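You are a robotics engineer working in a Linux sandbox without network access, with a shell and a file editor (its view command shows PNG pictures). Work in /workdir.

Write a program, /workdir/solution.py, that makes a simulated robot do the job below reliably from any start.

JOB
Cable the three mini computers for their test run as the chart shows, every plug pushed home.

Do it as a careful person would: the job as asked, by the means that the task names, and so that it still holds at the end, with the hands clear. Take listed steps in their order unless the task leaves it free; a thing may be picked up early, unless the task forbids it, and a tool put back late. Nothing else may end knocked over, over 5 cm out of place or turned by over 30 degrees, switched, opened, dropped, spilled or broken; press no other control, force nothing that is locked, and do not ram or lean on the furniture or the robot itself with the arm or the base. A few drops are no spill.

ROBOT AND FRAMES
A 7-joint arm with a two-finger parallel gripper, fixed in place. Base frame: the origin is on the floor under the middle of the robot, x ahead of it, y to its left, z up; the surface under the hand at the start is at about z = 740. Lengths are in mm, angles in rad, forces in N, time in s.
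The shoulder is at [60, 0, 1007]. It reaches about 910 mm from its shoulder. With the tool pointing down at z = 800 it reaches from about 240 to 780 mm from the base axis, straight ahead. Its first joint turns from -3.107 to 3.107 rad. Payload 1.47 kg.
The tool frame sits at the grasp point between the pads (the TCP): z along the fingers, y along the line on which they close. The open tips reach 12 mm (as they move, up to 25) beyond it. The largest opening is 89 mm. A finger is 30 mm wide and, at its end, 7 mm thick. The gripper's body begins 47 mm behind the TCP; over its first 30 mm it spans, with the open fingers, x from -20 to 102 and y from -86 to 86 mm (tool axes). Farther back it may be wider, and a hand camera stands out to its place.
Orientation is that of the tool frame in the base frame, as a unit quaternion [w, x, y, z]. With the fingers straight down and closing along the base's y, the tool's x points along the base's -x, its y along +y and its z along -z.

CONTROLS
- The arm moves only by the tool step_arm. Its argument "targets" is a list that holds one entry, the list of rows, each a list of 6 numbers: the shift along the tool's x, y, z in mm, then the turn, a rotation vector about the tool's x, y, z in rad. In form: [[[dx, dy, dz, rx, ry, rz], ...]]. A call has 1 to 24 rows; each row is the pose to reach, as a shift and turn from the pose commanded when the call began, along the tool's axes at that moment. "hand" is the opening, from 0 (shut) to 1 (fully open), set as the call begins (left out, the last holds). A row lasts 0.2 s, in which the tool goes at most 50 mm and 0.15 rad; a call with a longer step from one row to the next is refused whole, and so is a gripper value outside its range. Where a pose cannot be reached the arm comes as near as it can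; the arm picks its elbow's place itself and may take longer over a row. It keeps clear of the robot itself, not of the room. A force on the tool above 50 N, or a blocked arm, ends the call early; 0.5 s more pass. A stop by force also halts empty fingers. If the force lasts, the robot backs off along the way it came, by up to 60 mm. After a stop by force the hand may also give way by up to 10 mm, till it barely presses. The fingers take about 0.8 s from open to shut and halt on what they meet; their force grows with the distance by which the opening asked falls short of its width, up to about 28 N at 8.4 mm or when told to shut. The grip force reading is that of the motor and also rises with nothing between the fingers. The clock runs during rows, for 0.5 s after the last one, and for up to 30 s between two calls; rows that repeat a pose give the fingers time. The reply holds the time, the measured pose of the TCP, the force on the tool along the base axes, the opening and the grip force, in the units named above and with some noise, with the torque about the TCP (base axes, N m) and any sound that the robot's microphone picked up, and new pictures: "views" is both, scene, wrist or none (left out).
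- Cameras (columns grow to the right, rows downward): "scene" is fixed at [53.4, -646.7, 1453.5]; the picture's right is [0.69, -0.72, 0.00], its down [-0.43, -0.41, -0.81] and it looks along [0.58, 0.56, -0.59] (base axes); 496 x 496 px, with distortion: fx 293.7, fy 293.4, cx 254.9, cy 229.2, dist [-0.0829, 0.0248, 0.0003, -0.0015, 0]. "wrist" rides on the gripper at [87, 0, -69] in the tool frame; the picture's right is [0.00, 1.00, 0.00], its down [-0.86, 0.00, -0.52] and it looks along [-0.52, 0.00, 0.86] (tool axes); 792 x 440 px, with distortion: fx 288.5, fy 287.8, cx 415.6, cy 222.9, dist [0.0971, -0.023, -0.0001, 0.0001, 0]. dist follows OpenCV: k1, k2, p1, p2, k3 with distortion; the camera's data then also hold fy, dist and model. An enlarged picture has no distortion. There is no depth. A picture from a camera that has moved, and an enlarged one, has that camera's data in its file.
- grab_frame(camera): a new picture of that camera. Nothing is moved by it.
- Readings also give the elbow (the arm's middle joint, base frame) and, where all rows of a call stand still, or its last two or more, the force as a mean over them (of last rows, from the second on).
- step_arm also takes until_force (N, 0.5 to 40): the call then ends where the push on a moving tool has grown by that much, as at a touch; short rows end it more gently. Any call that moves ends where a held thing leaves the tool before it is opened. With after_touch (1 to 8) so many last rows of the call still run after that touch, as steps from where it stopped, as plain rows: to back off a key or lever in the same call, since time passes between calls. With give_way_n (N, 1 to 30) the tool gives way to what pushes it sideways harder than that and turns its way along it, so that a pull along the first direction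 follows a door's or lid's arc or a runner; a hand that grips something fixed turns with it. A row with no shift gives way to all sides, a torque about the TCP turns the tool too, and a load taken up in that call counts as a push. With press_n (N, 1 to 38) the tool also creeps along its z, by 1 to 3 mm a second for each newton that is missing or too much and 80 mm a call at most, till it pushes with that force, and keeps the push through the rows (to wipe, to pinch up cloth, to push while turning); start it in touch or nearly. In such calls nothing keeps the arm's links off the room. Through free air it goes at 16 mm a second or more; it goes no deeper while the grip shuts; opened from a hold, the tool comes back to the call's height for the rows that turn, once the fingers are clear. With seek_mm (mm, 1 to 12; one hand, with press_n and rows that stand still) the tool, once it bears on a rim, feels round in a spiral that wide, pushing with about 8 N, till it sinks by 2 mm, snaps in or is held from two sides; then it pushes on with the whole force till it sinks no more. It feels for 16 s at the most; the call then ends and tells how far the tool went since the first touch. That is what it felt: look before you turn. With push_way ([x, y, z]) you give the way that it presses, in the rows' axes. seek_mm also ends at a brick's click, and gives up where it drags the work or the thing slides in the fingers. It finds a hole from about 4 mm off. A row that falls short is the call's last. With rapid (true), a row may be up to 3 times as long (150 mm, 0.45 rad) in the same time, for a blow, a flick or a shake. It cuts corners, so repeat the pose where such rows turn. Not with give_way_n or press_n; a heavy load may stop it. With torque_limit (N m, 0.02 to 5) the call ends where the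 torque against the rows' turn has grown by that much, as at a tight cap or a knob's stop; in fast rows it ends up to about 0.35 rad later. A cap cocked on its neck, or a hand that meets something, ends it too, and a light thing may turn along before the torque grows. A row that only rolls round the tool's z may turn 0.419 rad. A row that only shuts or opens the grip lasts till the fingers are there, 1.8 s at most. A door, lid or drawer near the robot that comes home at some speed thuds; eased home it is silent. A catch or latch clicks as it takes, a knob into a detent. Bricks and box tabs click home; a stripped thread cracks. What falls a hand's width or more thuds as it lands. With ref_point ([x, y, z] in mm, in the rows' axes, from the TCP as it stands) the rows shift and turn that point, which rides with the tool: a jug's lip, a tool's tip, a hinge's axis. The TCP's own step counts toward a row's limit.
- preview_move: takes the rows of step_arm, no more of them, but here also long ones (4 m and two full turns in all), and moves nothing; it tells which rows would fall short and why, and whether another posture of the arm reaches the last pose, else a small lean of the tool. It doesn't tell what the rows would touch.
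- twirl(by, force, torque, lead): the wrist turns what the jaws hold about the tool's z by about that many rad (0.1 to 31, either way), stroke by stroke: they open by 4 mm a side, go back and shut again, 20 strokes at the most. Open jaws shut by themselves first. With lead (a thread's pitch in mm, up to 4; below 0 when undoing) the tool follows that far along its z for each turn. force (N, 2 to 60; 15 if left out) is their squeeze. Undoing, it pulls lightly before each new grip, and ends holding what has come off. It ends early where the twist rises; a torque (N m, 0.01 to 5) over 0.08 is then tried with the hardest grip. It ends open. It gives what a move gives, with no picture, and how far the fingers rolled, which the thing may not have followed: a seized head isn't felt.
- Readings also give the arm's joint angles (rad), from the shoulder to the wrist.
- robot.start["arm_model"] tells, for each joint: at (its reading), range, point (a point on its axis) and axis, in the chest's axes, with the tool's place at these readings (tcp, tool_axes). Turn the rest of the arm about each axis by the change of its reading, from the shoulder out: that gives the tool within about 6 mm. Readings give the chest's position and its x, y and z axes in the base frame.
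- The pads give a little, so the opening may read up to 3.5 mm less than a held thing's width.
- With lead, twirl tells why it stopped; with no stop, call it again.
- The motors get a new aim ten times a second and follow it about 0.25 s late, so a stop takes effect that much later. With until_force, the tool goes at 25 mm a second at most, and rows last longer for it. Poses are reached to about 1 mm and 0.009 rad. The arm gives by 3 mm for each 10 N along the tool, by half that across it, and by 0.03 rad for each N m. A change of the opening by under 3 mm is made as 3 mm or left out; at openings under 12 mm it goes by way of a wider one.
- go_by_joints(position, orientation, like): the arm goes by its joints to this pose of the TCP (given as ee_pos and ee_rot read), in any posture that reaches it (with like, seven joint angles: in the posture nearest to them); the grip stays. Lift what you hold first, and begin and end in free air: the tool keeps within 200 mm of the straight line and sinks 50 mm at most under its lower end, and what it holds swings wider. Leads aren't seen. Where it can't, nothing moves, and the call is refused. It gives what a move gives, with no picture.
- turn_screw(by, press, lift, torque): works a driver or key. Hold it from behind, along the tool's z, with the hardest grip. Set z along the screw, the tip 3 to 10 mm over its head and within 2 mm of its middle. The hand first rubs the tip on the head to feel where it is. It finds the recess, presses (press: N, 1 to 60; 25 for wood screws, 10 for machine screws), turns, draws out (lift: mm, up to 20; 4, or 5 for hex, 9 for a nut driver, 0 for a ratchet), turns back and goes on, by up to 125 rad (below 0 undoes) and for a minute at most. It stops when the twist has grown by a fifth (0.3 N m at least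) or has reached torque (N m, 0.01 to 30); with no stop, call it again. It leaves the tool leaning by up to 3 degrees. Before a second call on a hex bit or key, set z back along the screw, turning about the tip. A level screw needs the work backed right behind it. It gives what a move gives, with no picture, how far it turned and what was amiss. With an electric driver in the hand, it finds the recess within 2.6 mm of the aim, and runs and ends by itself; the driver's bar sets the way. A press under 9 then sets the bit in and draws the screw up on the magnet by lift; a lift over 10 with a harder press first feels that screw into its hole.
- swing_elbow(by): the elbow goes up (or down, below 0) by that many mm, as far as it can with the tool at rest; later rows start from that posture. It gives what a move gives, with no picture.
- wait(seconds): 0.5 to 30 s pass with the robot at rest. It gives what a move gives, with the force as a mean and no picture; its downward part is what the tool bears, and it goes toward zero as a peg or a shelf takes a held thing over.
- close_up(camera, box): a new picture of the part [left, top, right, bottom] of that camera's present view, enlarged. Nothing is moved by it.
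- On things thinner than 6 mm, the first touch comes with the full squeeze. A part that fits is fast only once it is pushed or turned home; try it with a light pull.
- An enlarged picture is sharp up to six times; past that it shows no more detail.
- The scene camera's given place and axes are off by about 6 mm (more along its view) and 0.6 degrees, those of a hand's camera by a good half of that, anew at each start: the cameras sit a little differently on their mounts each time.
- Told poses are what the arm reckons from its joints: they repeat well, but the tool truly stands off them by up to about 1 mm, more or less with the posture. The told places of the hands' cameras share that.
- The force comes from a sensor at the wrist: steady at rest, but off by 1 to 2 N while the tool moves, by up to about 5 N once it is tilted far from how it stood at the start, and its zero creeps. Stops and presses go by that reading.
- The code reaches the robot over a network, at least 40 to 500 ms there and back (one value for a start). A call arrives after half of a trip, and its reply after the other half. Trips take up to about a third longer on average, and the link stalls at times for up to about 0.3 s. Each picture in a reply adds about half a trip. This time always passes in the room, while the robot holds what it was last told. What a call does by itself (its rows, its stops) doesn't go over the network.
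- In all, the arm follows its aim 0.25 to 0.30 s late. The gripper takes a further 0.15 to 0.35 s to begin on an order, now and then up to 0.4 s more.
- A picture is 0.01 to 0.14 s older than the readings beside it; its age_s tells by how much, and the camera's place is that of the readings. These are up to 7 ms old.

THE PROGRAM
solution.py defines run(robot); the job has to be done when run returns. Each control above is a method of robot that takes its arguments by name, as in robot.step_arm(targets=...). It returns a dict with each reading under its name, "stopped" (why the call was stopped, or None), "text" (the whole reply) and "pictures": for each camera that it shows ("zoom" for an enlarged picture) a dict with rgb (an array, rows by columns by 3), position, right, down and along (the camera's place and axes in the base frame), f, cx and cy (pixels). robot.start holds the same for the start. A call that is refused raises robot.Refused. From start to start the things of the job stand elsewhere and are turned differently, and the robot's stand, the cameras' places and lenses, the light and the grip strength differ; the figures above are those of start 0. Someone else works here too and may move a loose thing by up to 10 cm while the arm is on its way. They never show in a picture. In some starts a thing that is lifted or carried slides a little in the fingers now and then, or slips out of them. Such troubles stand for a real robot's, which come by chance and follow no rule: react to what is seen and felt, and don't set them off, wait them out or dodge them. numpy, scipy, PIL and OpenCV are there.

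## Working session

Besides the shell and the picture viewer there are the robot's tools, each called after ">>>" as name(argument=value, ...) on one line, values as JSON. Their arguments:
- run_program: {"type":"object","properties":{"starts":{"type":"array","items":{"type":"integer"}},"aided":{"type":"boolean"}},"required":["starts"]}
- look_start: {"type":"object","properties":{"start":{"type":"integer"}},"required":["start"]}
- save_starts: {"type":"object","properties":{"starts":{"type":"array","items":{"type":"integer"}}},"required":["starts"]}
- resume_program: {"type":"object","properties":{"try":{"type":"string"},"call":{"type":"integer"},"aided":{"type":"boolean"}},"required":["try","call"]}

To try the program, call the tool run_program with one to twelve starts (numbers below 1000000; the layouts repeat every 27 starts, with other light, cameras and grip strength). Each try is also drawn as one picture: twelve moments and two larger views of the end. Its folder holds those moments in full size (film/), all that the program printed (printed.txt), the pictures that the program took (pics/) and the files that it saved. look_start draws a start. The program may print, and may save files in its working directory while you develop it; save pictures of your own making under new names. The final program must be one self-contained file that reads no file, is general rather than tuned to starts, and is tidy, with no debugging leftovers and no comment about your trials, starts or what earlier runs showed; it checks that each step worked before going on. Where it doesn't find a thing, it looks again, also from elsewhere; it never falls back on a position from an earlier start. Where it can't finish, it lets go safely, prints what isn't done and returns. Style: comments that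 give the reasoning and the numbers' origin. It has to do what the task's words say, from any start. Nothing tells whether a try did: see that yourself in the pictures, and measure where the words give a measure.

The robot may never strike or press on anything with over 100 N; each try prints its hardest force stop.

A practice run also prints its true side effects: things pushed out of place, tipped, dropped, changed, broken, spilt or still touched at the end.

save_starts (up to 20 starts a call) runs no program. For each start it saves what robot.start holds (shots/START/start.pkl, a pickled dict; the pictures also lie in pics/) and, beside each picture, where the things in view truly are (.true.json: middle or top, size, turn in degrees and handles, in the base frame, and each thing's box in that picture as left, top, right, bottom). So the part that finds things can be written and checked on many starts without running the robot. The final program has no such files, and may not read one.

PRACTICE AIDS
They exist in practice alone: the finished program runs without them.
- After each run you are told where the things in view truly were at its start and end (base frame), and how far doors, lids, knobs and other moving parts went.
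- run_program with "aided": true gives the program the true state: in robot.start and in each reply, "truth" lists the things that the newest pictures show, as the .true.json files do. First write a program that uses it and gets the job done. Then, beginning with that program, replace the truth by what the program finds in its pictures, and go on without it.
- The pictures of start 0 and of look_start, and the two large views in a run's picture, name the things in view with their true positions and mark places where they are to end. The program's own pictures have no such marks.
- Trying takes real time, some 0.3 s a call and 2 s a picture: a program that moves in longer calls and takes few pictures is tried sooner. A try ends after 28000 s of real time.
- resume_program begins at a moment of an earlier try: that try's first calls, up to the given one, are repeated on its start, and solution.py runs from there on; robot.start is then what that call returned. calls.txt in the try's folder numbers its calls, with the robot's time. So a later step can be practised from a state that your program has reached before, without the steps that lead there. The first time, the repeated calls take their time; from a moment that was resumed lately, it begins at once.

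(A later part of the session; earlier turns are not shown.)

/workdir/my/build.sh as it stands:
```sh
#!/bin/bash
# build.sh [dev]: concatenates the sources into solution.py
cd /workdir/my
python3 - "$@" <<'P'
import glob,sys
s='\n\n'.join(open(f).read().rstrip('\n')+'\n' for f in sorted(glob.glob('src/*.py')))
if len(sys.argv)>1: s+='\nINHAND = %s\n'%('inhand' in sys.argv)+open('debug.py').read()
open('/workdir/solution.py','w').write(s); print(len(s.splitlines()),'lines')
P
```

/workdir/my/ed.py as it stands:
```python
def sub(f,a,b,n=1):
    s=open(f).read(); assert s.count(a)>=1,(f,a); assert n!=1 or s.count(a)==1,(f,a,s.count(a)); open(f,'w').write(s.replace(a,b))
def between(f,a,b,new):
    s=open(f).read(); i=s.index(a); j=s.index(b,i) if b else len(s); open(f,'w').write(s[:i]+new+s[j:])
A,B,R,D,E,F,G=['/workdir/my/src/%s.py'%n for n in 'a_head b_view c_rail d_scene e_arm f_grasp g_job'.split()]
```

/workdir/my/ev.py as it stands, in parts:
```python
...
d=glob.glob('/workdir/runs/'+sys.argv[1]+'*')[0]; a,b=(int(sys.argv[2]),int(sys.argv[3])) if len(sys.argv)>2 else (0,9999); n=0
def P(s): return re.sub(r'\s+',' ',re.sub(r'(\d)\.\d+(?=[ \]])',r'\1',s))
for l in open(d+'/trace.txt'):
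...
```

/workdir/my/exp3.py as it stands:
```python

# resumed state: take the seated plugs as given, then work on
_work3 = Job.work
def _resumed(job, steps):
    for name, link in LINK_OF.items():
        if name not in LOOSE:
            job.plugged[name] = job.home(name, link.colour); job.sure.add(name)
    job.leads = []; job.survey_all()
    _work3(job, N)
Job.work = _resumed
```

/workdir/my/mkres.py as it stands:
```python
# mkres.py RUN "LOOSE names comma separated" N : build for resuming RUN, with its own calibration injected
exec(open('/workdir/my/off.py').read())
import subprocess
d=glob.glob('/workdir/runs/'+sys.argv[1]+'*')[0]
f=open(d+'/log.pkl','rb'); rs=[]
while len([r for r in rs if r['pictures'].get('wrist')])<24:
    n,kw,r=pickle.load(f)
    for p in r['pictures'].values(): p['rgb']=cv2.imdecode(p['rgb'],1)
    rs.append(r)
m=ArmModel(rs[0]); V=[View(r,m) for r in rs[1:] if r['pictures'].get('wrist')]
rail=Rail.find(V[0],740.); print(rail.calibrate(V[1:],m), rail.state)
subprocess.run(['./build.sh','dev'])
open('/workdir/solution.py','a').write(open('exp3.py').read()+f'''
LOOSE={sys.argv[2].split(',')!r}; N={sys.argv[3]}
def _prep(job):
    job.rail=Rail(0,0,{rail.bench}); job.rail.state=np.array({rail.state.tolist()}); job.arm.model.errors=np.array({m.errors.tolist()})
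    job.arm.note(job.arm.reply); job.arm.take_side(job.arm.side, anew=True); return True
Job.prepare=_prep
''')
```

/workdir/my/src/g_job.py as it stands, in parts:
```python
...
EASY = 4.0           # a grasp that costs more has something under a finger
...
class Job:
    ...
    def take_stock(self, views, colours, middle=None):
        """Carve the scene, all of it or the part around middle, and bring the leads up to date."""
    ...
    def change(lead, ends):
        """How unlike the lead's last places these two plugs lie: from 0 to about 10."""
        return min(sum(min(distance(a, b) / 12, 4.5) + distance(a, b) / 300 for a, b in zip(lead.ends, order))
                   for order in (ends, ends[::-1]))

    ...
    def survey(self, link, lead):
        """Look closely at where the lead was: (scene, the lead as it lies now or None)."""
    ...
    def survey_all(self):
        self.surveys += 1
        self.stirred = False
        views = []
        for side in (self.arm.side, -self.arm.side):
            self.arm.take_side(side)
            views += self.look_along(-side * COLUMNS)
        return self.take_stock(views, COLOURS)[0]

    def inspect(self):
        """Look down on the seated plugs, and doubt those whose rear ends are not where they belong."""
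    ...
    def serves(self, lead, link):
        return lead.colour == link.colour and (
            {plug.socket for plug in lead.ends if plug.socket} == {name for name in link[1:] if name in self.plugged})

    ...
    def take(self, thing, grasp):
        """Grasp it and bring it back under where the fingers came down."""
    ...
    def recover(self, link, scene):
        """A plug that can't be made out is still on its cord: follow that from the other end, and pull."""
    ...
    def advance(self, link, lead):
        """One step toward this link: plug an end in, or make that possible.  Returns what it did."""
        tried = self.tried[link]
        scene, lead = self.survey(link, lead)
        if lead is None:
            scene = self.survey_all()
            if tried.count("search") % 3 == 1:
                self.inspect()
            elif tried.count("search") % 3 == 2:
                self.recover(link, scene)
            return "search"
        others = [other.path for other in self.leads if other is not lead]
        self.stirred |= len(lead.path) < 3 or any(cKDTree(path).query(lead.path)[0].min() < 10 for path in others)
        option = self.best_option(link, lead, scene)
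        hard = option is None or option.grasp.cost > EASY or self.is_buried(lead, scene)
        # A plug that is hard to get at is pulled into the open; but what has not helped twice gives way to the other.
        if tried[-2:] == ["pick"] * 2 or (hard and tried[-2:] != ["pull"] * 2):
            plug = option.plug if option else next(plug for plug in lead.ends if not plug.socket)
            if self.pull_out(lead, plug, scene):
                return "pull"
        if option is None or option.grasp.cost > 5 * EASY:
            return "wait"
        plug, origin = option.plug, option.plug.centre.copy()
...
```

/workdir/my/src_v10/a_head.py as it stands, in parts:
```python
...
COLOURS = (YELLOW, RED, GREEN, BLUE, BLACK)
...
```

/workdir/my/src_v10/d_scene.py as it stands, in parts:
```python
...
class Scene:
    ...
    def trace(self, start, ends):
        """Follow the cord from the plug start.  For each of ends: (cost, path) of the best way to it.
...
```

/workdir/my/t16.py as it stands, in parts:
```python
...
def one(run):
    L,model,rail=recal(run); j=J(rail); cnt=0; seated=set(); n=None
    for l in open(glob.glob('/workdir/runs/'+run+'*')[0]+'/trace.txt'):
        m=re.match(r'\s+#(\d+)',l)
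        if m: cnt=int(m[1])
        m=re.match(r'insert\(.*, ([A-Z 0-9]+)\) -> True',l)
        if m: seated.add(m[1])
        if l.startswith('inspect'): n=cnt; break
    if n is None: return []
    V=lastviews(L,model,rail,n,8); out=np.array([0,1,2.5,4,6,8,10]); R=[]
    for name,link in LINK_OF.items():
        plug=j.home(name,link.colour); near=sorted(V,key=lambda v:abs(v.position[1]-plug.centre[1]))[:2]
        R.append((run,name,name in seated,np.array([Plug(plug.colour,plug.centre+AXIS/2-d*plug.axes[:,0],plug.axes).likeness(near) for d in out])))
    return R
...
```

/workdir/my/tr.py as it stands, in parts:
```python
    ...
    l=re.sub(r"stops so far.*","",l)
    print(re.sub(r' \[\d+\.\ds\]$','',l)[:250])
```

>>> resume_program(try="027_start92", call=634)

```text
start 92: the program ran to its end; ended at 2788 s after 402 calls; force stops 0; side effects: none; picture: runs/030_start92/film.png
truly, at the start (base frame, mm): yellow video lead middle [389.0, 256.0, 743.0]; yellow video plug middle [516.0, 229.0, 746.0], turned -111.0 degrees; yellow video plug middle [500.0, 190.0, 746.0], turned -111.0 degrees; red network lead middle [464.0, 153.0, 743.0]; red network plug middle [584.0, 169.0, 746.0], turned -92.0 degrees; red network plug middle [582.0, 127.0, 746.0], turned -92.0 degrees; green network lead middle [407.0, 40.0, 743.0]; green network plug middle [528.0, 35.0, 746.0], turned -103.0 degrees; green network plug middle [519.0, -6.0, 746.0], turned -103.0 degrees; blue network lead middle [412.0, -105.0, 743.0]; blue network plug middle [532.0, -99.0, 746.0], turned -97.0 degrees; blue network plug middle [527.0, -140.0, 746.0], turned -97.0 degrees; black power lead middle [490.0, -157.0, 743.0]; black power plug middle [609.0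, -152.0, 746.0], turned -125.0 degrees; black power plug middle [585.0, -186.0, 746.0], turned -125.0 degrees; black power lead middle [444.0, -230.0, 745.0]
truly, at the end (base frame, mm): yellow video lead middle [590.0, 92.0, 778.0]; yellow video plug middle [665.0, 275.0, 788.0], turned -89.0 degrees; yellow video plug middle [665.0, -91.0, 788.0], turned -92.0 degrees; red network lead middle [554.0, 135.0, 764.0]; red network plug middle [667.0, 198.0, 788.0], turned -90.0 degrees; red network plug middle [667.0, 71.0, 788.0], turned -90.0 degrees; green network lead middle [563.0, 54.0, 765.0]; green network plug middle [667.0, 162.0, 788.0], turned -90.0 degrees; green network plug middle [667.0, -55.0, 788.0], turned -91.0 degrees; blue network lead middle [586.0, -27.0, 776.0]; blue network plug middle [667.0, 126.0, 788.0], turned -89.0 degrees; blue network plug middle [667.0, -182.0, 788.0], turned -91.0 degrees; black power lead middle [602.0, -217.0, 757.0]; black power plug middle [664.0, -62.0, 746.0], turned -52.0 degrees; black power plug middle [665.0, -349.0, 788.0], turned -91.0 degrees; black power lead middle [587.0, -165.0, 773.0]
Not done: GREEN 12V to HUB B
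calls 402 clock 2788.3 survey_all@16 survey_all@48 survey_all@80 survey_all@122 pull_out@139 recover@139 survey_all@171 survey_all@185 survey_all@217 survey_all@259 pull_out@271 recover@271 pull_out@289 survey_all@321 survey_all@335 survey_all@367 pull_out@395 END snaps=0@395 black:A6,C278,C740
```

```bash
cd /workdir/my && grep -v "^ *#" ../runs/030_start92/trace.txt | cut -c1-210 | grep -v "^choose\|survey_all\|, ())" | head -40; ls ../runs/030_start92 | grep top_ | sed 's/top_//;s/.png//' | sort -n | tr '\n' ' '
```

```text
take_stock(12 views, (2, 3, 4, 5, 6)) -> (scene, (Lead(<black [665.3 -61.9 745.4] y38 p0 r-0 s0.67 > <black [ 666.3 -349.5  786.4] y0 p0 r0 s0.90 HUB B> n2))) [2.9s]
take_stock(12 views, (2, 3, 4, 5, 6)) -> (scene, (Lead(<black [664.8 -62.  745.4] y39 p0 r0 s0.61 > <black [ 666.3 -349.5  786.4] y0 p0 r0 s0.90 HUB B> n78))) [2.7s]
take_stock(12 views, (2, 3, 4, 5, 6)) -> (scene, (Lead(<black [666.  -60.8 745.4] y39 p0 r-0 s0.46 > <black [ 666.3 -349.5  786.4] y0 p0 r0 s0.90 HUB B> n79))) [3.0s]
inspect() -> None [1.2s]
doubtful set()
take_stock(6 views, (6), -60.84) -> (scene, (Lead(<black [664.7 -62.2 745.4] y38 p0 r-0 s0.51 > <black [ 666.3 -349.5  786.4] y0 p0 r0 s0.90 HUB B> n2))) [1.4s]
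take_stock(12 views, (2, 3, 4, 5, 6)) -> (scene, (Lead(<black [664.8 -62.2 745.4] y38 p0 r-0 s0.58 > <black [ 666.3 -349.5  786.4] y0 p0 r0 s0.90 HUB B> n2))) [2.7s]
is_buried(Lead(<black [ 666.3 -349.5  786.4] y0 p0 r0 s0.90 HUB B> <black [665.9   8.3 786.4] y20 p0 r0 s0.00 > n84), scene) -> False [0.0s]
take(<black [ 571.9 -122.1  755.4] y65 p0 r0 s0.00 >, <grasp c0.3 b0 (10, 10) t0.08  e[-17. -17.]>) -> (<black [ 571.9 -122.1  755.4] y65 p0 r0 s0.00 >, [ 0.1  0.  18.3], 0.08, False) [0.0s]
pull_out(Lead(<black [ 666.3 -349.5  786.4] y0 p0 r0 s0.90 HUB B> <black [670.5  14.9 786.4] y20 p0 r0 s0.00 > n84), <black [670.5  14.9 786.4] y20 p0 r0 s0.00 >, scene) -> True [1.2s]
recover(GREEN 12V-HUB B, scene) -> None [1.3s]
take_stock(12 views, (2, 3, 4, 5, 6)) -> (scene, (Lead(<black [663.3 -62.8 745.4] y39 p0 r-0 s0.58 > <black [ 666.3 -349.5  786.4] y0 p0 r0 s0.90 HUB B> n79))) [2.8s]
take_stock(12 views, (2, 3, 4, 5, 6)) -> (scene, (Lead(<black [665.6 -61.1 745.4] y38 p0 r0 s0.44 > <black [ 666.3 -349.5  786.4] y0 p0 r0 s0.90 HUB B> n79))) [3.0s]
take_stock(12 views, (2, 3, 4, 5, 6)) -> (scene, (Lead(<black [658.9 -66.3 745.4] y41 p0 r-0 s0.42 > <black [ 666.3 -349.5  786.4] y0 p0 r0 s0.90 HUB B> n2))) [2.9s]
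inspect() -> None [1.3s]
doubtful set()
take_stock(6 views, (6), -66.33) -> (scene, (Lead(<black [664.4 -61.9 745.4] y38 p0 r-0 s0.48 > <black [ 666.3 -349.5  786.4] y0 p0 r0 s0.90 HUB B> n78))) [1.6s]
take_stock(12 views, (2, 3, 4, 5, 6)) -> (scene, (Lead(<black [664.6 -62.4 745.4] y38 p0 r0 s0.68 > <black [ 666.3 -349.5  786.4] y0 p0 r0 s0.90 HUB B> n78))) [2.7s]
is_buried(Lead(<black [ 666.3 -349.5  786.4] y0 p0 r0 s0.90 HUB B> <black [663.    9.  786.4] y24 p0 r0 s0.00 > n84), scene) -> False [0.0s]
take(<black [ 555.5 -151.5  751.4] y72 p0 r0 s0.00 >, <grasp c-0.5 b0 (10, 10) t0.08  e[0. 0.]>) -> (<black [ 555.5 -151.5  751.4] y72 p0 r0 s0.00 >, [-0.1  0.  18.4], 0.08, False) [0.0s]
pull_out(Lead(<black [ 666.3 -349.5  786.4] y0 p0 r0 s0.90 HUB B> <black [666.7  12.  786.4] y24 p0 r0 s0.00 > n84), <black [666.7  12.  786.4] y24 p0 r0 s0.00 >, scene) -> True [1.2s]
recover(GREEN 12V-HUB B, scene) -> None [1.3s]
take_stock(6 views, (6), -62.43) -> (scene, (Lead(<black [662.9 -63.1 745.4] y-142 p-0 r0 s0.41 > <black [ 666.3 -349.5  786.4] y0 p0 r0 s0.90 HUB B> n2))) [1.6s]
take_stock(12 views, (6), -63.12) -> (scene, (Lead(<black [665.  -61.6 745.4] y-142 p-0 r0 s0.49 > <black [ 666.3 -349.5  786.4] y0 p0 r0 s0.90 HUB B> n2))) [2.3s]
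best_option(GREEN 12V-HUB B, Lead(<black [665.  -61.6 745.4] y-142 p-0 r0 s0.49 > <black [ 666.3 -349.5  786.4] y0 p0 r0 s0.90 HUB B> n2), scene) -> (43.42, <black [665.  -61.6 745.4] y-142 p-0 r0 s0.49 >, GREE
is_buried(Lead(<black [665.  -61.6 745.4] y-142 p-0 r0 s0.49 > <black [ 666.3 -349.5  786.4] y0 p0 r0 s0.90 HUB B> n2), scene) -> False [0.0s]
pull_out(Lead(<black [665.  -61.6 745.4] y-142 p-0 r0 s0.49 > <black [ 666.3 -349.5  786.4] y0 p0 r0 s0.90 HUB B> n2), <black [665.  -61.6 745.4] y-142 p-0 r0 s0.49 >, scene) -> False [0.4s]
take_stock(12 views, (2, 3, 4, 5, 6)) -> (scene, (Lead(<black [664.6 -62.  745.4] y38 p0 r0 s0.63 > <black [ 666.3 -349.5  786.4] y0 p0 r0 s0.90 HUB B> n79))) [2.8s]
inspect() -> None [1.3s]
doubtful set()
take_stock(12 views, (6), -61.95) -> (scene, (Lead(<black [664.8 -61.5 745.4] y-142 p-0 r-0 s0.46 > <black [ 666.3 -349.5  786.4] y0 p0 r0 s0.90 HUB B> n2))) [2.3s]
best_option(GREEN 12V-HUB B, Lead(<black [664.8 -61.5 745.4] y-142 p-0 r-0 s0.46 > <black [ 666.3 -349.5  786.4] y0 p0 r0 s0.90 HUB B> n2), scene) -> (43.43, <black [664.8 -61.5 745.4] y-142 p-0 r-0 s0.46 >, GR
is_buried(Lead(<black [664.8 -61.5 745.4] y-142 p-0 r-0 s0.46 > <black [ 666.3 -349.5  786.4] y0 p0 r0 s0.90 HUB B> n2), scene) -> False [0.0s]
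pull_out(Lead(<black [664.8 -61.5 745.4] y-142 p-0 r-0 s0.46 > <black [ 666.3 -349.5  786.4] y0 p0 r0 s0.90 HUB B> n2), <black [664.8 -61.5 745.4] y-142 p-0 r-0 s0.46 >, scene) -> False [0.4s]
016 022 028 034 048 054 060 066 080 096 102 108 122 145 151 157 171 185 191 197 203 217 233 239 245 259 277 283 289 295 301 307 321 335 341 347 353 367 383 389 395 
```

```bash
cd /workdir/my && python - <<'E'
exec(open('ed.py').read())
between(G,'''        tried = self.tried[link]
        scene, lead = self.survey(link, lead)''','''        others = [other.path''','''        tried, last = self.tried[link], lead
        scene, lead = self.survey(link, last)
        hidden = lead is None
        if hidden:
            # If it still shows at its place from afar, it lies half hidden there.
            scene, found = self.survey_all()
            lead = next((new for new in found if self.serves(new, link) and self.change(last, new.ends) < 4), None)
        if lead is None:
            if tried.count("search") % 3 == 1:
                self.inspect()
            elif tried.count("search") % 3 == 2:
                self.recover(link, scene)
            return "search"
''')
sub(G,'hard = option is None or option.grasp.cost > EASY or self.is_buried','hard = hidden or option is None or option.grasp.cost > EASY or self.is_buried')
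sub(G,'return self.take_stock(views, COLOURS)[0]','return self.take_stock(views, COLOURS)')
E
python mkres.py 027_start92 "GREEN 12V" 8
```

```text
1758 lines
True [680.12 -91.36 786.44  -0.    -0.    -0.06  -0.11   0.09  -0.04   0.13  -0.  ]
```

>>> resume_program(try="027_start92", call=634)

```text
start 92: the program ran to its end; ended at 2000 s after 188 calls; force stops 0; side effects: none; picture: runs/031_start92/film.png
truly, at the start (base frame, mm): yellow video lead middle [389.0, 256.0, 743.0]; yellow video plug middle [516.0, 229.0, 746.0], turned -111.0 degrees; yellow video plug middle [500.0, 190.0, 746.0], turned -111.0 degrees; red network lead middle [464.0, 153.0, 743.0]; red network plug middle [584.0, 169.0, 746.0], turned -92.0 degrees; red network plug middle [582.0, 127.0, 746.0], turned -92.0 degrees; green network lead middle [407.0, 40.0, 743.0]; green network plug middle [528.0, 35.0, 746.0], turned -103.0 degrees; green network plug middle [519.0, -6.0, 746.0], turned -103.0 degrees; blue network lead middle [412.0, -105.0, 743.0]; blue network plug middle [532.0, -99.0, 746.0], turned -97.0 degrees; blue network plug middle [527.0, -140.0, 746.0], turned -97.0 degrees; black power lead middle [490.0, -157.0, 743.0]; black power plug middle [609.0, -152.0, 746.0], turned -125.0 degrees; black power plug middle [585.0, -186.0, 746.0], turned -125.0 degrees; black power lead middle [444.0, -230.0, 745.0]
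truly, at the end (base frame, mm): yellow video lead middle [590.0, 92.0, 778.0]; yellow video plug middle [665.0, 275.0, 788.0], turned -89.0 degrees; yellow video plug middle [665.0, -91.0, 788.0], turned -92.0 degrees; red network lead middle [554.0, 135.0, 764.0]; red network plug middle [667.0, 198.0, 788.0], turned -90.0 degrees; red network plug middle [667.0, 71.0, 788.0], turned -90.0 degrees; green network lead middle [563.0, 54.0, 765.0]; green network plug middle [667.0, 162.0, 788.0], turned -90.0 degrees; green network plug middle [667.0, -55.0, 788.0], turned -91.0 degrees; blue network lead middle [585.0, -28.0, 776.0]; blue network plug middle [667.0, 126.0, 788.0], turned -89.0 degrees; blue network plug middle [667.0, -182.0, 788.0], turned -91.0 degrees; black power lead middle [583.0, -234.0, 767.0]; black power plug middle [665.0, -128.0, 788.0], turned -90.0 degrees; black power plug middle [665.0, -349.0, 788.0], turned -93.0 degrees; black power lead middle [588.0, -164.0, 774.0]
calls 188 clock 1999.6 survey_all@16 pull_out@37 pull_out@55 pull_out@86 pull_out@102 survey_all@116 press_again@169 END snaps=1@179 black:A6,C52,C734
```

```bash
cd /workdir/my && ./build.sh dev
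```

```text
1758 lines
```

>>> run_program(starts=[77,78,79,80,81,82,83,84,166,119])

```text
start 77: the program ran to its end; ended at 1724 s after 623 calls; force stops 0; side effects: none; picture: runs/032_start77/film.png
truly, at the start (base frame, mm): yellow video lead middle [451.0, 334.0, 744.0]; yellow video plug middle [562.0, 407.0, 746.0], turned -64.0 degrees; yellow video plug middle [572.0, 366.0, 746.0], turned -63.0 degrees; red network lead middle [432.0, 263.0, 745.0]; red network plug middle [547.0, 276.0, 746.0], turned -96.0 degrees; red network plug middle [555.0, 237.0, 746.0], turned -93.0 degrees; green network lead middle [488.0, 143.0, 743.0]; green network plug middle [603.0, 168.0, 746.0], turned -80.0 degrees; green network plug middle [611.0, 127.0, 746.0], turned -80.0 degrees; blue network lead middle [432.0, 32.0, 743.0]; blue network plug middle [529.0, 104.0, 746.0], turned -64.0 degrees; blue network plug middle [548.0, 66.0, 746.0], turned -63.0 degrees; black power lead middle [417.0, -55.0, 743.0]; black power plug middle [525.0, -3.0, 746.0], turned -75.0 degrees; black power plug middle [536.0, -44.0, 746.0], turned -75.0 degrees; black power lead middle [401.0, -150.0, 743.0]
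truly, at the end (base frame, mm): yellow video lead middle [602.0, 244.0, 787.0]; yellow video plug middle [664.0, 60.0, 788.0], turned -94.0 degrees; red network lead middle [554.0, 284.0, 763.0]; red network plug middle [667.0, 348.0, 788.0], turned -89.0 degrees; red network plug middle [667.0, 221.0, 788.0], turned -90.0 degrees; green network lead middle [564.0, 210.0, 766.0]; green network plug middle [667.0, 312.0, 788.0], turned -89.0 degrees; green network plug middle [667.0, 95.0, 788.0], turned -92.0 degrees; blue network lead middle [586.0, 122.0, 773.0]; blue network plug middle [667.0, 276.0, 788.0], turned -89.0 degrees; blue network plug middle [667.0, -32.0, 788.0], turned -91.0 degrees; black power lead middle [586.0, -6.0, 775.0]; black power plug middle [665.0, 149.0, 788.0], turned -89.0 degrees; black power plug middle [665.0, -163.0, 787.0], turned -91.0 degrees; black power lead middle [565.0, -88.0, 767.0]; black power plug middle [665.0, 22.0, 788.0], turned -89.0 degrees
calls 623 clock 1723.9 survey_all@95 survey_all@161 survey_all@231 pull_out@250 pull_out@268 pull_out@314 pull_out@335 flip@352 press_again@386 survey_all@400 flip@439 survey_all@468 survey_all@534 pull_out@575 END snaps=14@614 black:A5,B6,C5

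start 78: the program ran to its end; ended at 3280 s after 1033 calls; force stops 0; side effects: none; picture: runs/032_start78/film.png
truly, at the start (base frame, mm): yellow video lead middle [436.0, 346.0, 743.0]; yellow video plug middle [556.0, 298.0, 746.0], turned -121.0 degrees; yellow video plug middle [534.0, 262.0, 746.0], turned -121.0 degrees; red network lead middle [388.0, 227.0, 743.0]; red network plug middle [503.0, 190.0, 746.0], turned -118.0 degrees; red network plug middle [483.0, 153.0, 746.0], turned -118.0 degrees; green network lead middle [499.0, 148.0, 747.0]; green network plug middle [616.0, 173.0, 746.0], turned -87.0 degrees; green network plug middle [618.0, 131.0, 746.0], turned -87.0 degrees; blue network lead middle [441.0, 64.0, 743.0]; blue network plug middle [551.0, 15.0, 746.0], turned -124.0 degrees; blue network plug middle [528.0, -20.0, 746.0], turned -124.0 degrees; black power lead middle [449.0, -205.0, 743.0]; black power plug middle [551.0, -142.0, 746.0], turned -68.0 degrees; black power plug middle [567.0, -181.0, 746.0], turned -68.0 degrees; black power lead middle [458.0, -287.0, 743.0]
truly, at the end (base frame, mm): yellow video lead middle [589.0, 141.0, 782.0]; yellow video plug middle [665.0, 325.0, 788.0], turned -89.0 degrees; yellow video plug middle [665.0, -42.0, 788.0], turned -91.0 degrees; red network lead middle [553.0, 184.0, 766.0]; red network plug middle [667.0, 248.0, 788.0], turned -89.0 degrees; green network lead middle [562.0, 105.0, 765.0]; green network plug middle [667.0, 212.0, 788.0], turned -89.0 degrees; green network plug middle [667.0, -5.0, 788.0], turned -92.0 degrees; blue network lead middle [586.0, 22.0, 773.0]; blue network plug middle [667.0, 176.0, 788.0], turned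 -89.0 degrees; blue network plug middle [667.0, -132.0, 788.0], turned -91.0 degrees; black power lead middle [586.0, -107.0, 775.0]; black power plug middle [665.0, -263.0, 788.0], turned -91.0 degrees; black power lead middle [565.0, -188.0, 766.0]; black power plug middle [665.0, -78.0, 788.0], turned -89.0 degrees; black power plug middle [665.0, -300.0, 788.0], turned -91.0 degrees
calls 1033 clock 3279.7 survey_all@96 pull_out@113 survey_all@177 pull_out@194 pull_out@209 take-fail@223 pick-fail@223 seek@271 press_again@306 survey_all@369 survey_all@441 pull_out@458 pull_out@501 survey_all@533 survey_all@567 survey_all@609 take-fail@616 pull_out@616 recover@616 survey_all@632 survey_all@664 survey_all@698 pull_out@726 survey_all@740 take-fail@755 pull_out@755 survey_all@847 take-fail@854 pull_out@854 recover@854 survey_all@888 survey_all@902 survey_all@934 survey_all@976 pull_out@985 recover@985 END snaps=14@1024 black:A6,B5,C4

start 79: the program ran to its end; ended at 2750 s after 905 calls; force stops 0; side effects: none; picture: runs/032_start79/film.png
truly, at the start (base frame, mm): yellow video lead middle [344.0, 309.0, 743.0]; yellow video plug middle [441.0, 394.0, 746.0], turned -58.0 degrees; yellow video plug middle [464.0, 358.0, 746.0], turned -58.0 degrees; red network lead middle [348.0, 128.0, 744.0]; red network plug middle [409.0, 229.0, 746.0], turned -46.0 degrees; red network plug middle [456.0, 194.0, 746.0], turned -54.0 degrees; green network lead middle [309.0, 86.0, 746.0]; green network plug middle [415.0, 143.0, 747.0], turned -71.0 degrees; green network plug middle [428.0, 104.0, 746.0], turned -76.0 degrees; blue network lead middle [369.0, -31.0, 743.0]; blue network plug middle [489.0, -5.0, 746.0], turned -87.0 degrees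; blue network plug middle [486.0, -47.0, 746.0], turned -87.0 degrees; black power lead middle [291.0, -89.0, 744.0]; black power plug middle [410.0, -65.0, 747.0], turned -87.0 degrees; black power plug middle [406.0, -111.0, 747.0], turned -89.0 degrees; black power lead middle [409.0, -103.0, 743.0]
truly, at the end (base frame, mm): yellow video lead middle [490.0, 191.0, 778.0]; yellow video plug middle [565.0, 375.0, 788.0], turned -89.0 degrees; yellow video plug middle [565.0, 8.0, 787.0], turned -90.0 degrees; red network lead middle [456.0, 226.0, 762.0]; red network plug middle [567.0, 298.0, 788.0], turned -89.0 degrees; red network plug middle [567.0, 171.0, 788.0], turned -90.0 degrees; green network lead middle [480.0, 158.0, 771.0]; green network plug middle [567.0, 45.0, 788.0], turned -91.0 degrees; green network plug middle [567.0, 262.0, 788.0], turned -89.0 degrees; blue network lead middle [486.0, 71.0, 773.0]; blue network plug middle [567.0, 226.0, 788.0], turned -88.0 degrees; blue network plug middle [567.0, -83.0, 788.0], turned -91.0 degrees; black power lead middle [510.0, -58.0, 787.0]; black power plug middle [565.0, -213.0, 788.0], turned -91.0 degrees; black power plug middle [565.0, 99.0, 787.0], turned -89.0 degrees; black power lead middle [464.0, -138.0, 767.0]
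calls 905 clock 2749.7 survey_all@97 pull_out@114 survey_all@128 pull_out@145 survey_all@159 survey_all@231 survey_all@301 pull_out@318 pull_out@333 survey_all@403 pull_out@418 survey_all@432 pull_out@449 survey_all@463 insert-fail@477 put_down@479 survey_all@493 pull_out@510 survey_all@524 survey_all@592 pull_out@667 take-fail@689 pick-fail@689 pull_out@716 take-fail@738 pull_out@738 survey_all@752 press_again@820 take-fail@836 pull_out@836 take-fail@854 pull_out@854 END snaps=14@896 black:B15,B5,C4

start 80: the program ran to its end; ended at 2466 s after 886 calls; force stops 0; side effects: none; picture: runs/032_start80/film.png
truly, at the start (base frame, mm): yellow video lead middle [429.0, 302.0, 743.0]; yellow video plug middle [557.0, 286.0, 746.0], turned -107.0 degrees; yellow video plug middle [545.0, 245.0, 746.0], turned -107.0 degrees; red network lead middle [403.0, 178.0, 743.0]; red network plug middle [514.0, 130.0, 746.0], turned -123.0 degrees; red network plug middle [491.0, 95.0, 746.0], turned -123.0 degrees; green network lead middle [355.0, 41.0, 743.0]; green network plug middle [475.0, 21.0, 746.0], turned -110.0 degrees; green network plug middle [461.0, -19.0, 746.0], turned -110.0 degrees; blue network lead middle [471.0, -45.0, 743.0]; blue network plug middle [582.0, 6.0, 746.0], turned -98.0 degrees; blue network plug middle [576.0, -35.0, 746.0], turned -98.0 degrees; black power lead middle [391.0, -186.0, 743.0]; black power plug middle [509.0, -169.0, 746.0], turned -92.0 degrees; black power plug middle [507.0, -211.0, 746.0], turned -92.0 degrees; black power lead middle [466.0, -273.0, 743.0]
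truly, at the end (base frame, mm): yellow video lead middle [541.0, 91.0, 781.0]; yellow video plug middle [615.0, 275.0, 788.0], turned -89.0 degrees; yellow video plug middle [615.0, -91.0, 788.0], turned -90.0 degrees; red network lead middle [504.0, 135.0, 764.0]; red network plug middle [617.0, 198.0, 788.0], turned -90.0 degrees; red network plug middle [617.0, 71.0, 788.0], turned -90.0 degrees; green network lead middle [514.0, 53.0, 766.0]; green network plug middle [617.0, 162.0, 788.0], turned -90.0 degrees; green network plug middle [617.0, -56.0, 788.0], turned -90.0 degrees; blue network lead middle [542.0, -32.0, 772.0]; blue network plug middle [617.0, 126.0, 788.0], turned -90.0 degrees; blue network plug middle [617.0, -182.0, 788.0], turned -91.0 degrees; black power lead middle [536.0, -156.0, 775.0]; black power plug middle [615.0, -1.0, 788.0], turned -89.0 degrees; black power plug middle [615.0, -313.0, 788.0], turned -91.0 degrees; black power lead middle [510.0, -309.0, 762.0]
calls 886 clock 2465.8 survey_all@99 pull_out@114 survey_all@178 pull_out@251 pull_out@266 insert-fail@295 put_down@297 pull_out@412 pull_out@455 pull_out@476 survey_all@540 survey_all@554 survey_all@586 survey_all@628 pull_out@640 recover@640 survey_all@672 survey_all@706 survey_all@730 survey_all@764 pull_out@775 recover@775 pull_out@792 pull_out@812 END snaps=14@879 black:A6,C219,C6

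start 81: the program ran to its end; ended at 1852 s after 635 calls; force stops 0; side effects: none; picture: runs/032_start81/film.png
truly, at the start (base frame, mm): yellow video lead middle [443.0, 257.0, 743.0]; yellow video plug middle [572.0, 260.0, 746.0], turned -98.0 degrees; yellow video plug middle [567.0, 218.0, 746.0], turned -98.0 degrees; red network lead middle [457.0, 114.0, 743.0]; red network plug middle [570.0, 158.0, 746.0], turned -79.0 degrees; red network plug middle [578.0, 117.0, 746.0], turned -79.0 degrees; green network lead middle [483.0, 14.0, 743.0]; green network plug middle [604.0, 23.0, 746.0], turned -96.0 degrees; green network plug middle [600.0, -19.0, 746.0], turned -96.0 degrees; blue network lead middle [409.0, -110.0, 743.0]; blue network plug middle [526.0, -78.0, 746.0], turned -85.0 degrees; blue network plug middle [529.0, -120.0, 746.0], turned -85.0 degrees; black power lead middle [493.0, -159.0, 743.0]; black power plug middle [614.0, -152.0, 746.0], turned -103.0 degrees; black power plug middle [604.0, -193.0, 746.0], turned -103.0 degrees; black power lead middle [497.0, -261.0, 743.0]
truly, at the end (base frame, mm): yellow video lead middle [591.0, 92.0, 778.0]; yellow video plug middle [665.0, 275.0, 788.0], turned -89.0 degrees; yellow video plug middle [665.0, -91.0, 788.0], turned -91.0 degrees; red network lead middle [554.0, 135.0, 764.0]; red network plug middle [667.0, 198.0, 788.0], turned -90.0 degrees; red network plug middle [667.0, 71.0, 788.0], turned -90.0 degrees; green network lead middle [564.0, 54.0, 765.0]; green network plug middle [667.0, 162.0, 788.0], turned -89.0 degrees; green network plug middle [667.0, -55.0, 788.0], turned -91.0 degrees; blue network lead middle [587.0, -26.0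, 776.0]; blue network plug middle [667.0, 126.0, 788.0], turned -89.0 degrees; blue network plug middle [667.0, -182.0, 788.0], turned -91.0 degrees; black power lead middle [589.0, -156.0, 772.0]; black power plug middle [665.0, -1.0, 788.0], turned -89.0 degrees; black power plug middle [665.0, -313.0, 788.0], turned -91.0 degrees; black power lead middle [559.0, -307.0, 761.0]
calls 635 clock 1851.3 survey_all@98 pull_out@168 pull_out@183 press_again@240 survey_all@386 pull_out@484 take-fail@498 pull_out@498 pull_out@525 survey_all@539 take-fail@555 pick-fail@555 take-fail@572 pick-fail@572 pull_out@590 END snaps=14@628 black:A6,C207,C7

start 82: the program ran to its end; ended at 1411 s after 536 calls; force stops 0; side effects: none; picture: runs/032_start82/film.png
truly, at the start (base frame, mm): yellow video lead middle [421.0, 409.0, 743.0]; yellow video plug middle [541.0, 455.0, 746.0], turned -78.0 degrees; yellow video plug middle [550.0, 414.0, 746.0], turned -78.0 degrees; red network lead middle [460.0, 283.0, 743.0]; red network plug middle [581.0, 276.0, 746.0], turned -103.0 degrees; red network plug middle [571.0, 235.0, 746.0], turned -103.0 degrees; green network lead middle [348.0, 158.0, 744.0]; green network plug middle [465.0, 185.0, 746.0], turned -89.0 degrees; green network plug middle [469.0, 146.0, 747.0], turned -86.0 degrees; blue network lead middle [408.0, 126.0, 744.0]; blue network plug middle [523.0, 87.0, 746.0], turned -119.0 degrees; blue network plug middle [500.0, 51.0, 746.0], turned -117.0 degrees; black power lead middle [424.0, -3.0, 743.0]; black power plug middle [544.0, -6.0, 746.0], turned -102.0 degrees; black power plug middle [535.0, -47.0, 746.0], turned -102.0 degrees; black power lead middle [429.0, -134.0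, 743.0]
truly, at the end (base frame, mm): yellow video lead middle [540.0, 241.0, 780.0]; yellow video plug middle [615.0, 425.0, 788.0], turned -89.0 degrees; yellow video plug middle [615.0, 58.0, 788.0], turned -90.0 degrees; red network lead middle [504.0, 279.0, 764.0]; red network plug middle [617.0, 348.0, 788.0], turned -89.0 degrees; red network plug middle [617.0, 221.0, 788.0], turned -90.0 degrees; green network lead middle [513.0, 203.0, 766.0]; green network plug middle [617.0, 312.0, 788.0], turned -89.0 degrees; green network plug middle [617.0, 94.0, 788.0], turned -91.0 degrees; blue network lead middle [535.0, 122.0, 776.0]; blue network plug middle [617.0, 276.0, 788.0], turned -89.0 degrees; blue network plug middle [617.0, -33.0, 788.0], turned -91.0 degrees; black power lead middle [514.0, -88.0, 766.0]; black power plug middle [615.0, 22.0, 788.0], turned -89.0 degrees; black power plug middle [615.0, -200.0, 788.0], turned -91.0 degrees; black power lead middle [538.0, -6.0, 778.0]
calls 536 clock 1411.0 survey_all@143 survey_all@211 pull_out@276 pull_out@291 survey_all@361 pull_out@376 survey_all@444 pull_out@489 END snaps=14@527 black:A5,B5,C5

start 83: the program ran to its end; ended at 1510 s after 562 calls; force stops 0; side effects: none; picture: runs/032_start83/film.png
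truly, at the start (base frame, mm): yellow video lead middle [377.0, 252.0, 743.0]; yellow video plug middle [497.0, 298.0, 746.0], turned -79.0 degrees; yellow video plug middle [506.0, 256.0, 746.0], turned -79.0 degrees; red network lead middle [441.0, 181.0, 743.0]; red network plug middle [562.0, 193.0, 746.0], turned -95.0 degrees; red network plug middle [558.0, 151.0, 746.0], turned -95.0 degrees; green network lead middle [456.0, -2.0, 743.0]; green network plug middle [565.0, 50.0, 746.0], turned -75.0 degrees; green network plug middle [576.0, 9.0, 746.0], turned -75.0 degrees; blue network lead middle [466.0, -111.0, 743.0]; blue network plug middle [585.0, -90.0, 746.0], turned -90.0 degrees; blue network plug middle [585.0, -132.0, 746.0], turned -90.0 degrees; black power lead middle [422.0, -226.0, 744.0]; black power plug middle [532.0, -170.0, 746.0], turned -71.0 degrees; black power plug middle [535.0, -211.0, 746.0], turned -69.0 degrees; black power lead middle [401.0, -286.0, 744.0]
truly, at the end (base frame, mm): yellow video lead middle [540.0, 91.0, 779.0]; yellow video plug middle [615.0, 275.0, 788.0], turned -89.0 degrees; yellow video plug middle [615.0, -92.0, 788.0], turned -91.0 degrees; red network lead middle [504.0, 135.0, 764.0]; red network plug middle [617.0, 198.0, 788.0], turned -89.0 degrees; red network plug middle [617.0, 71.0, 788.0], turned -90.0 degrees; green network lead middle [514.0, 54.0, 765.0]; green network plug middle [617.0, 162.0, 788.0], turned -90.0 degrees; green network plug middle [617.0, -56.0, 788.0], turned -91.0 degrees; blue network lead middle [536.0, -28.0, 774.0]; blue network plug middle [617.0, 126.0, 788.0], turned -89.0 degrees; blue network plug middle [617.0, -182.0, 788.0], turned -91.0 degrees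; black power lead middle [535.0, -156.0, 775.0]; black power plug middle [615.0, -1.0, 788.0], turned -89.0 degrees; black power plug middle [615.0, -313.0, 788.0], turned -93.0 degrees; black power lead middle [515.0, -239.0, 767.0]
calls 562 clock 1510.1 survey_all@96 survey_all@161 survey_all@225 pull_out@240 pull_out@255 pull_out@304 survey_all@345 survey_all@413 pull_out@430 END snaps=14@553 black:A6,B6,C4

start 84: the program ran to its end; ended at 1446 s after 533 calls; force stops 0; side effects: none; picture: runs/032_start84/film.png
truly, at the start (base frame, mm): yellow video lead middle [368.0, 199.0, 743.0]; yellow video plug middle [493.0, 231.0, 746.0], turned -85.0 degrees; yellow video plug middle [497.0, 189.0, 746.0], turned -85.0 degrees; red network lead middle [447.0, 56.0, 743.0]; red network plug middle [562.0, 94.0, 746.0], turned -82.0 degrees; red network plug middle [568.0, 53.0, 746.0], turned -82.0 degrees; green network lead middle [447.0, -28.0, 743.0]; green network plug middle [564.0, 6.0, 746.0], turned -84.0 degrees; green network plug middle [568.0, -35.0, 746.0], turned -84.0 degrees; blue network lead middle [432.0, -134.0, 743.0]; blue network plug middle [551.0, -112.0, 746.0], turned -90.0 degrees; blue network plug middle [551.0, -154.0, 746.0], turned -90.0 degrees; black power lead middle [444.0, -276.0, 743.0]; black power plug middle [551.0, -239.0, 746.0], turned -68.0 degrees; black power plug middle [567.0, -278.0, 746.0], turned -68.0 degrees; black power lead middle [355.0, -322.0, 743.0]
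truly, at the end (base frame, mm): yellow video lead middle [540.0, 42.0, 780.0]; yellow video plug middle [615.0, 225.0, 788.0], turned -89.0 degrees; yellow video plug middle [615.0, -141.0, 788.0], turned -91.0 degrees; red network lead middle [504.0, 86.0, 764.0]; red network plug middle [617.0, 148.0, 788.0], turned -89.0 degrees; red network plug middle [617.0, 21.0, 788.0], turned -90.0 degrees; green network lead middle [514.0, 4.0, 766.0]; green network plug middle [617.0, 112.0, 788.0], turned -89.0 degrees; green network plug middle [617.0, -105.0, 788.0], turned -91.0 degrees; blue network lead middle [536.0, -78.0, 774.0]; blue network plug middle [617.0, 76.0, 788.0], turned -89.0 degrees; blue network plug middle [617.0, -232.0, 788.0], turned -91.0 degrees; black power lead middle [534.0, -206.0, 778.0]; black power plug middle [615.0, -51.0, 788.0], turned -89.0 degrees; black power plug middle [615.0, -363.0, 788.0], turned -92.0 degrees; black power lead middle [514.0, -289.0, 771.0]
calls 533 clock 1445.4 survey_all@98 survey_all@166 pull_out@183 survey_all@251 pull_out@266 pull_out@281 survey_all@410 END snaps=14@524 black:A7,B4,C5

start 166: the program ran to its end; ended at 3115 s after 1064 calls; force stops 0; side effects: none; picture: runs/032_start166/film.png
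truly, at the start (base frame, mm): yellow video lead middle [402.0, 275.0, 743.0]; yellow video plug middle [522.0, 321.0, 746.0], turned -78.0 degrees; yellow video plug middle [531.0, 280.0, 746.0], turned -78.0 degrees; red network lead middle [320.0, 95.0, 743.0]; red network plug middle [418.0, 165.0, 746.0], turned -64.0 degrees; red network plug middle [436.0, 128.0, 746.0], turned -64.0 degrees; green network lead middle [407.0, -5.0, 748.0]; green network plug middle [503.0, 68.0, 747.0], turned -62.0 degrees; green network plug middle [523.0, 30.0, 746.0], turned -62.0 degrees; blue network lead middle [404.0, -37.0, 746.0]; blue network plug middle [525.0, -26.0, 747.0], turned -94.0 degrees; blue network plug middle [519.0, -54.0, 747.0], turned -87.0 degrees; black power lead middle [394.0, -61.0, 746.0]; black power plug middle [503.0, -110.0, 746.0], turned -124.0 degrees; black power plug middle [478.0, -145.0, 746.0], turned -125.0 degrees; black power lead middle [462.0, -282.0, 743.0]
truly, at the end (base frame, mm): yellow video lead middle [543.0, 148.0, 774.0]; yellow video plug middle [615.0, 325.0, 788.0], turned -89.0 degrees; yellow video plug middle [615.0, -41.0, 788.0], turned -92.0 degrees; red network lead middle [509.0, 183.0, 759.0]; red network plug middle [617.0, 249.0, 788.0], turned -91.0 degrees; red network plug middle [617.0, 122.0, 788.0], turned -91.0 degrees; green network lead middle [517.0, 87.0, 766.0]; green network plug middle [617.0, 211.0, 788.0], turned -88.0 degrees; green network plug middle [617.0, -6.0, 788.0], turned -89.0 degrees; blue network lead middle [502.0, 60.0, 755.0]; blue network plug middle [617.0, 176.0, 788.0], turned -89.0 degrees; blue network plug middle [559.0, -103.0, 746.0], turned -143.0 degrees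; black power lead middle [536.0, -99.0, 771.0]; black power plug middle [615.0, 49.0, 788.0], turned -90.0 degrees; black power plug middle [615.0, -263.0, 788.0], turned -93.0 degrees; black power lead middle [518.0, -187.0, 765.0]
Not done: NETWORK 3 to BLUE NET
calls 1064 clock 3115.1 pull_out@75 survey_all@118 survey_all@198 take-fail@213 pull_out@213 survey_all@227 take-fail@241 pull_out@241 survey_all@255 seek@282 press_again@320 take-fail@332 pick-fail@332 take-fail@346 pick-fail@346 pull_out@361 pull_out@379 survey_all@393 take-fail@407 pick-fail@407 take-fail@419 pick-fail@419 pull_out@490 put_down@516 pull_out@516 flip@531 press_again@562 survey_all@598 survey_all@630 survey_all@672 pull_out@682 recover@682 survey_all@720 survey_all@734 survey_all@766 survey_all@808 pull_out@818 recover@818 pull_out@909 take-fail@951 pull_out@951 survey_all@983 pull_out@1004 survey_all@1018 END snaps=13@1057 black:A8,B7,C5

start 119: the program ran to its end; ended at 1875 s after 688 calls; force stops 0; side effects: none; picture: runs/032_start119/film.png
truly, at the start (base frame, mm): yellow video lead middle [389.0, 256.0, 743.0]; yellow video plug middle [516.0, 229.0, 746.0], turned -111.0 degrees; yellow video plug middle [501.0, 190.0, 746.0], turned -111.0 degrees; red network lead middle [464.0, 153.0, 743.0]; red network plug middle [584.0, 169.0, 746.0], turned -93.0 degrees; red network plug middle [582.0, 127.0, 746.0], turned -93.0 degrees; green network lead middle [407.0, 40.0, 743.0]; green network plug middle [528.0, 34.0, 746.0], turned -103.0 degrees; green network plug middle [519.0, -7.0, 746.0], turned -103.0 degrees; blue network lead middle [412.0, -105.0, 743.0]; blue network plug middle [532.0, -99.0, 746.0], turned -97.0 degrees; blue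 network plug middle [527.0, -140.0, 746.0], turned -97.0 degrees; black power lead middle [489.0, -158.0, 743.0]; black power plug middle [609.0, -152.0, 746.0], turned -125.0 degrees; black power plug middle [584.0, -186.0, 746.0], turned -125.0 degrees; black power lead middle [444.0, -230.0, 745.0]
truly, at the end (base frame, mm): yellow video lead middle [591.0, 91.0, 779.0]; yellow video plug middle [665.0, 275.0, 788.0], turned -89.0 degrees; yellow video plug middle [665.0, -92.0, 788.0], turned -91.0 degrees; red network lead middle [554.0, 134.0, 765.0]; red network plug middle [667.0, 198.0, 788.0], turned -89.0 degrees; red network plug middle [667.0, 71.0, 788.0], turned -90.0 degrees; green network lead middle [563.0, 54.0, 767.0]; green network plug middle [667.0, 162.0, 788.0], turned -89.0 degrees; green network plug middle [667.0, -56.0, 788.0], turned -90.0 degrees; blue network lead middle [586.0, -28.0, 776.0]; blue network plug middle [667.0, 126.0, 788.0], turned -89.0 degrees; blue network plug middle [667.0, -183.0, 788.0], turned -91.0 degrees; black power lead middle [590.0, -164.0, 778.0]; black power plug middle [665.0, -1.0, 788.0], turned -89.0 degrees; black power plug middle [665.0, -314.0, 788.0], turned -91.0 degrees; black power lead middle [564.0, -238.0, 769.0]
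calls 688 clock 1875.3 survey_all@94 pull_out@109 pull_out@124 survey_all@192 survey_all@259 pull_out@276 pull_out@291 pull_out@363 survey_all@377 pull_out@394 survey_all@461 pick-fail@470 pull_out@487 survey_all@501 pull_out@516 pull_out@537 flip@588 pull_out@617 END snaps=14@679 black:A5,B5,C5
```

```bash
cd /workdir/my; cat > st.py <<'E'
# st.py RUN a b: compact story: leads found, options, handles
import sys,re,glob
d=glob.glob('/workdir/runs/'+sys.argv[1]+'*')[0]; a,b=int(sys.argv[2]),int(sys.argv[3]); n=0
def sh(l):
    l=re.sub(r'(\d)\.\d+(?=[ \]])',r'\1',l); l=re.sub(r'(\d)\.(?=[ \]])',r'\1',l); l=re.sub(r' p-?\d r-?\d ',' ',l); l=re.sub(r' +',' ',l).replace('[ ','[').replace(' ]',']').replace(' >','>')
    l=re.sub(r'<(\w)\w+ \[[^\]]*\] y\S+ s\S+ ([A-Z][A-Z0-9 ]+)>',lambda m:m[0] if 'SIDE' in m[2] else '<'+m[2]+'>',l)
    return re.sub(r' \[\d+\.\ds\]$','',l)
for l in open(d+'/trace.txt'):
    m=re.match(r'\s+#(\d+)',l); l=l.rstrip()
    if m: n=int(m[1]); continue
    if not a<=n<=b: continue
    if l.startswith('take_stock'):
        t=l[l.index('(scene, (')+9:]; leads=re.findall(r'Lead\((.*?n\d+)\)',t)
        if '(2, 3' in l and len(leads)>2: print(n,'ALL',len(leads),'leads')
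        else: print(n,'ALL' if '(2, 3' in l else 'near',*map(sh,leads))
    elif l.startswith('choose'): print(n,'==',l[l.index('-> (')+4:].split(',')[0])
    elif l.startswith('best_option'): print(n,'  opt',sh(l[l.index('scene) ->')+9:])[:110])
    elif l.startswith('take('): print(n,'  take',sh(l[5:l.index(') ->')])[:90],'FAIL'*('-> None' in l))
    elif l.startswith('is_buried') and 'True' in l: print(n,'  buried')
    elif l.startswith(('insert','pull_out','recover','put_down','press_again','inspect','unplug')): print(n,' ',l[:l.index('(')],re.sub(r' \[.*','',l.rpartition('->')[2]))
E
python st.py 032_start78 440 1000 | uniq | cut -c1-150 | head -75
```

```text
441 ALL <yellow [478 369 746] y41 s0> <yellow [456 357 746] y-64 s0> n2 <black [669 -404 746] y-20 s0> <black [654 -444 746] y-20 s0> n78
441 == BLUE 12V-HUB C
449 near <black [668 -405 746] y-20 s0> <black [654 -444 746] y-20 s0> n78
449   opt  (0.92, <black [654 -444 746] y-20 s0>, HUB C, 1, <grasp c0 b6 (5, 5) t0 e[0 0]>)
449   buried
454   take <black [481 -342 742] y24 s0>, <grasp c-1 b0 (10, 10) t0 e[0 0]> 
458   pull_out  True
458 == BLUE 12V-HUB C
464 near <black [603 -363 746] y-26 s0> <black [561 -423 746] y-25 s0> n79
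464   opt  (0.88, <black [561 -423 746] y-25 s0>, HUB C, 1, <grasp c0 b6 (5, 5) t0 e[0 0]>)
469   take <black [561 -423 746] y-25 s0>, <grasp c0 b6 (5, 5) t0 e[0 0]> 
484   insert  True
486 == BLUE 12V-HUB C
492 near <HUB C> <black [645 -367 746] y-44 s0> n79
492   opt  (24.50, <black [645 -367 746] y-44 s0>, BLUE 12V, 0, <grasp c22 b6 (5, 5) t0 FLIP e[-0 -36]>)
497   take <black [557 -294 742] y-24 s0>, <grasp c-1 b0 (10, 10) t0 e[0 0]> 
501   pull_out  True
501 == BLUE 12V-HUB C
507 near
513 near
519 near
533 ALL <yellow [479 367 746] y25 s0> <yellow [456 357 746] y-65 s0> n2
533 == BLUE 12V-HUB C
541 near
547 near
553 near
567 ALL <yellow [481 371 746] y-63 s0> <yellow [456 357 746] y-65 s0> n2
577   inspect  None
577 == BLUE 12V-HUB C
583 near
589 near
595 near
609 ALL <yellow [481 372 746] y-63 s0> <yellow [456 357 746] y-65 s0> n2
616   take <black [325 -329 742] y-27 s0>, <grasp c-1 b0 (10, 10) t0 e[0 0]> FAIL
616   pull_out  True
616   recover  None
632 ALL <yellow [481 371 746] y-63 s0> <yellow [456 357 746] y-65 s0> n2
632 == BLUE 12V-HUB C
638 near
644 near
650 near
664 ALL <yellow [480 371 746] y-64 s0> <yellow [457 357 746] y-65 s0> n2
664 == BLUE 12V-HUB C
672 near
678 near
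684 near
698 ALL <yellow [475 372 746] y67 s0> <yellow [456 357 746] y-65 s0> n2
708   inspect  None
708 == MONITOR VIDEO-GREEN VIDEO
716 near <yellow [481 372 746] y-64 s0> <yellow [457 358 746] y-65 s0> n86
716   opt  (4.49, <yellow [481 372 746] y-64 s0>, MONITOR VIDEO, -1, <grasp c3 b18 (5, 5) t0 e[8 8]>)
716   buried
721   take <yellow [401 544 742] y-66 s0>, <grasp c-0 b0 (10, 10) t0 e[0 0]> 
726   pull_out  True
740 ALL <yellow [433 428 764] y-71 s0> <yellow [438 407 746] y-70 s0> n2
740 == MONITOR VIDEO-GREEN VIDEO
748 near <yellow [475 414 746] y-76 s0> <yellow [437 407 746] y-71 s0> n85
748   opt  (4.14, <yellow [475 414 746] y-76 s0>, MONITOR VIDEO, -1, <grasp c3 b10 (5, 5) t0 e[17 17]>)
748   buried
755   take <yellow [382 588 742] y-87 s0>, <grasp c-0 b0 (10, 10) t0 e[0 0]> FAIL
755   pull_out  True
755 == MONITOR VIDEO-GREEN VIDEO
761 near <yellow [475 414 746] y-76 s0> <yellow [436 407 746] y-74 s0> n84
761   opt  (2.71, <yellow [475 414 746] y-76 s0>, MONITOR VIDEO, -1, <grasp c1 b6 (5, 5) t0 e[0 24]>)
761   buried
769   take <yellow [475 414 746] y-76 s0>, <grasp c1 b6 (5, 5) t0 e[0 24]> 
781   insert  True
783 == MONITOR VIDEO-GREEN VIDEO
789 near <MONITOR VIDEO> <yellow [407 318 746] y-120 s0> n87
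789   opt  (3.88, <yellow [407 318 746] y-120 s0>, GREEN VIDEO, -1, <grasp c1 b6 (5, 5) t0 e[36 0]>)
798   take <yellow [407 318 746] y-120 s0>, <grasp c1 b6 (5, 5) t0 e[36 0]> 
811   insert  True
813 == BLUE 12V-HUB C
821 near
827 near
```

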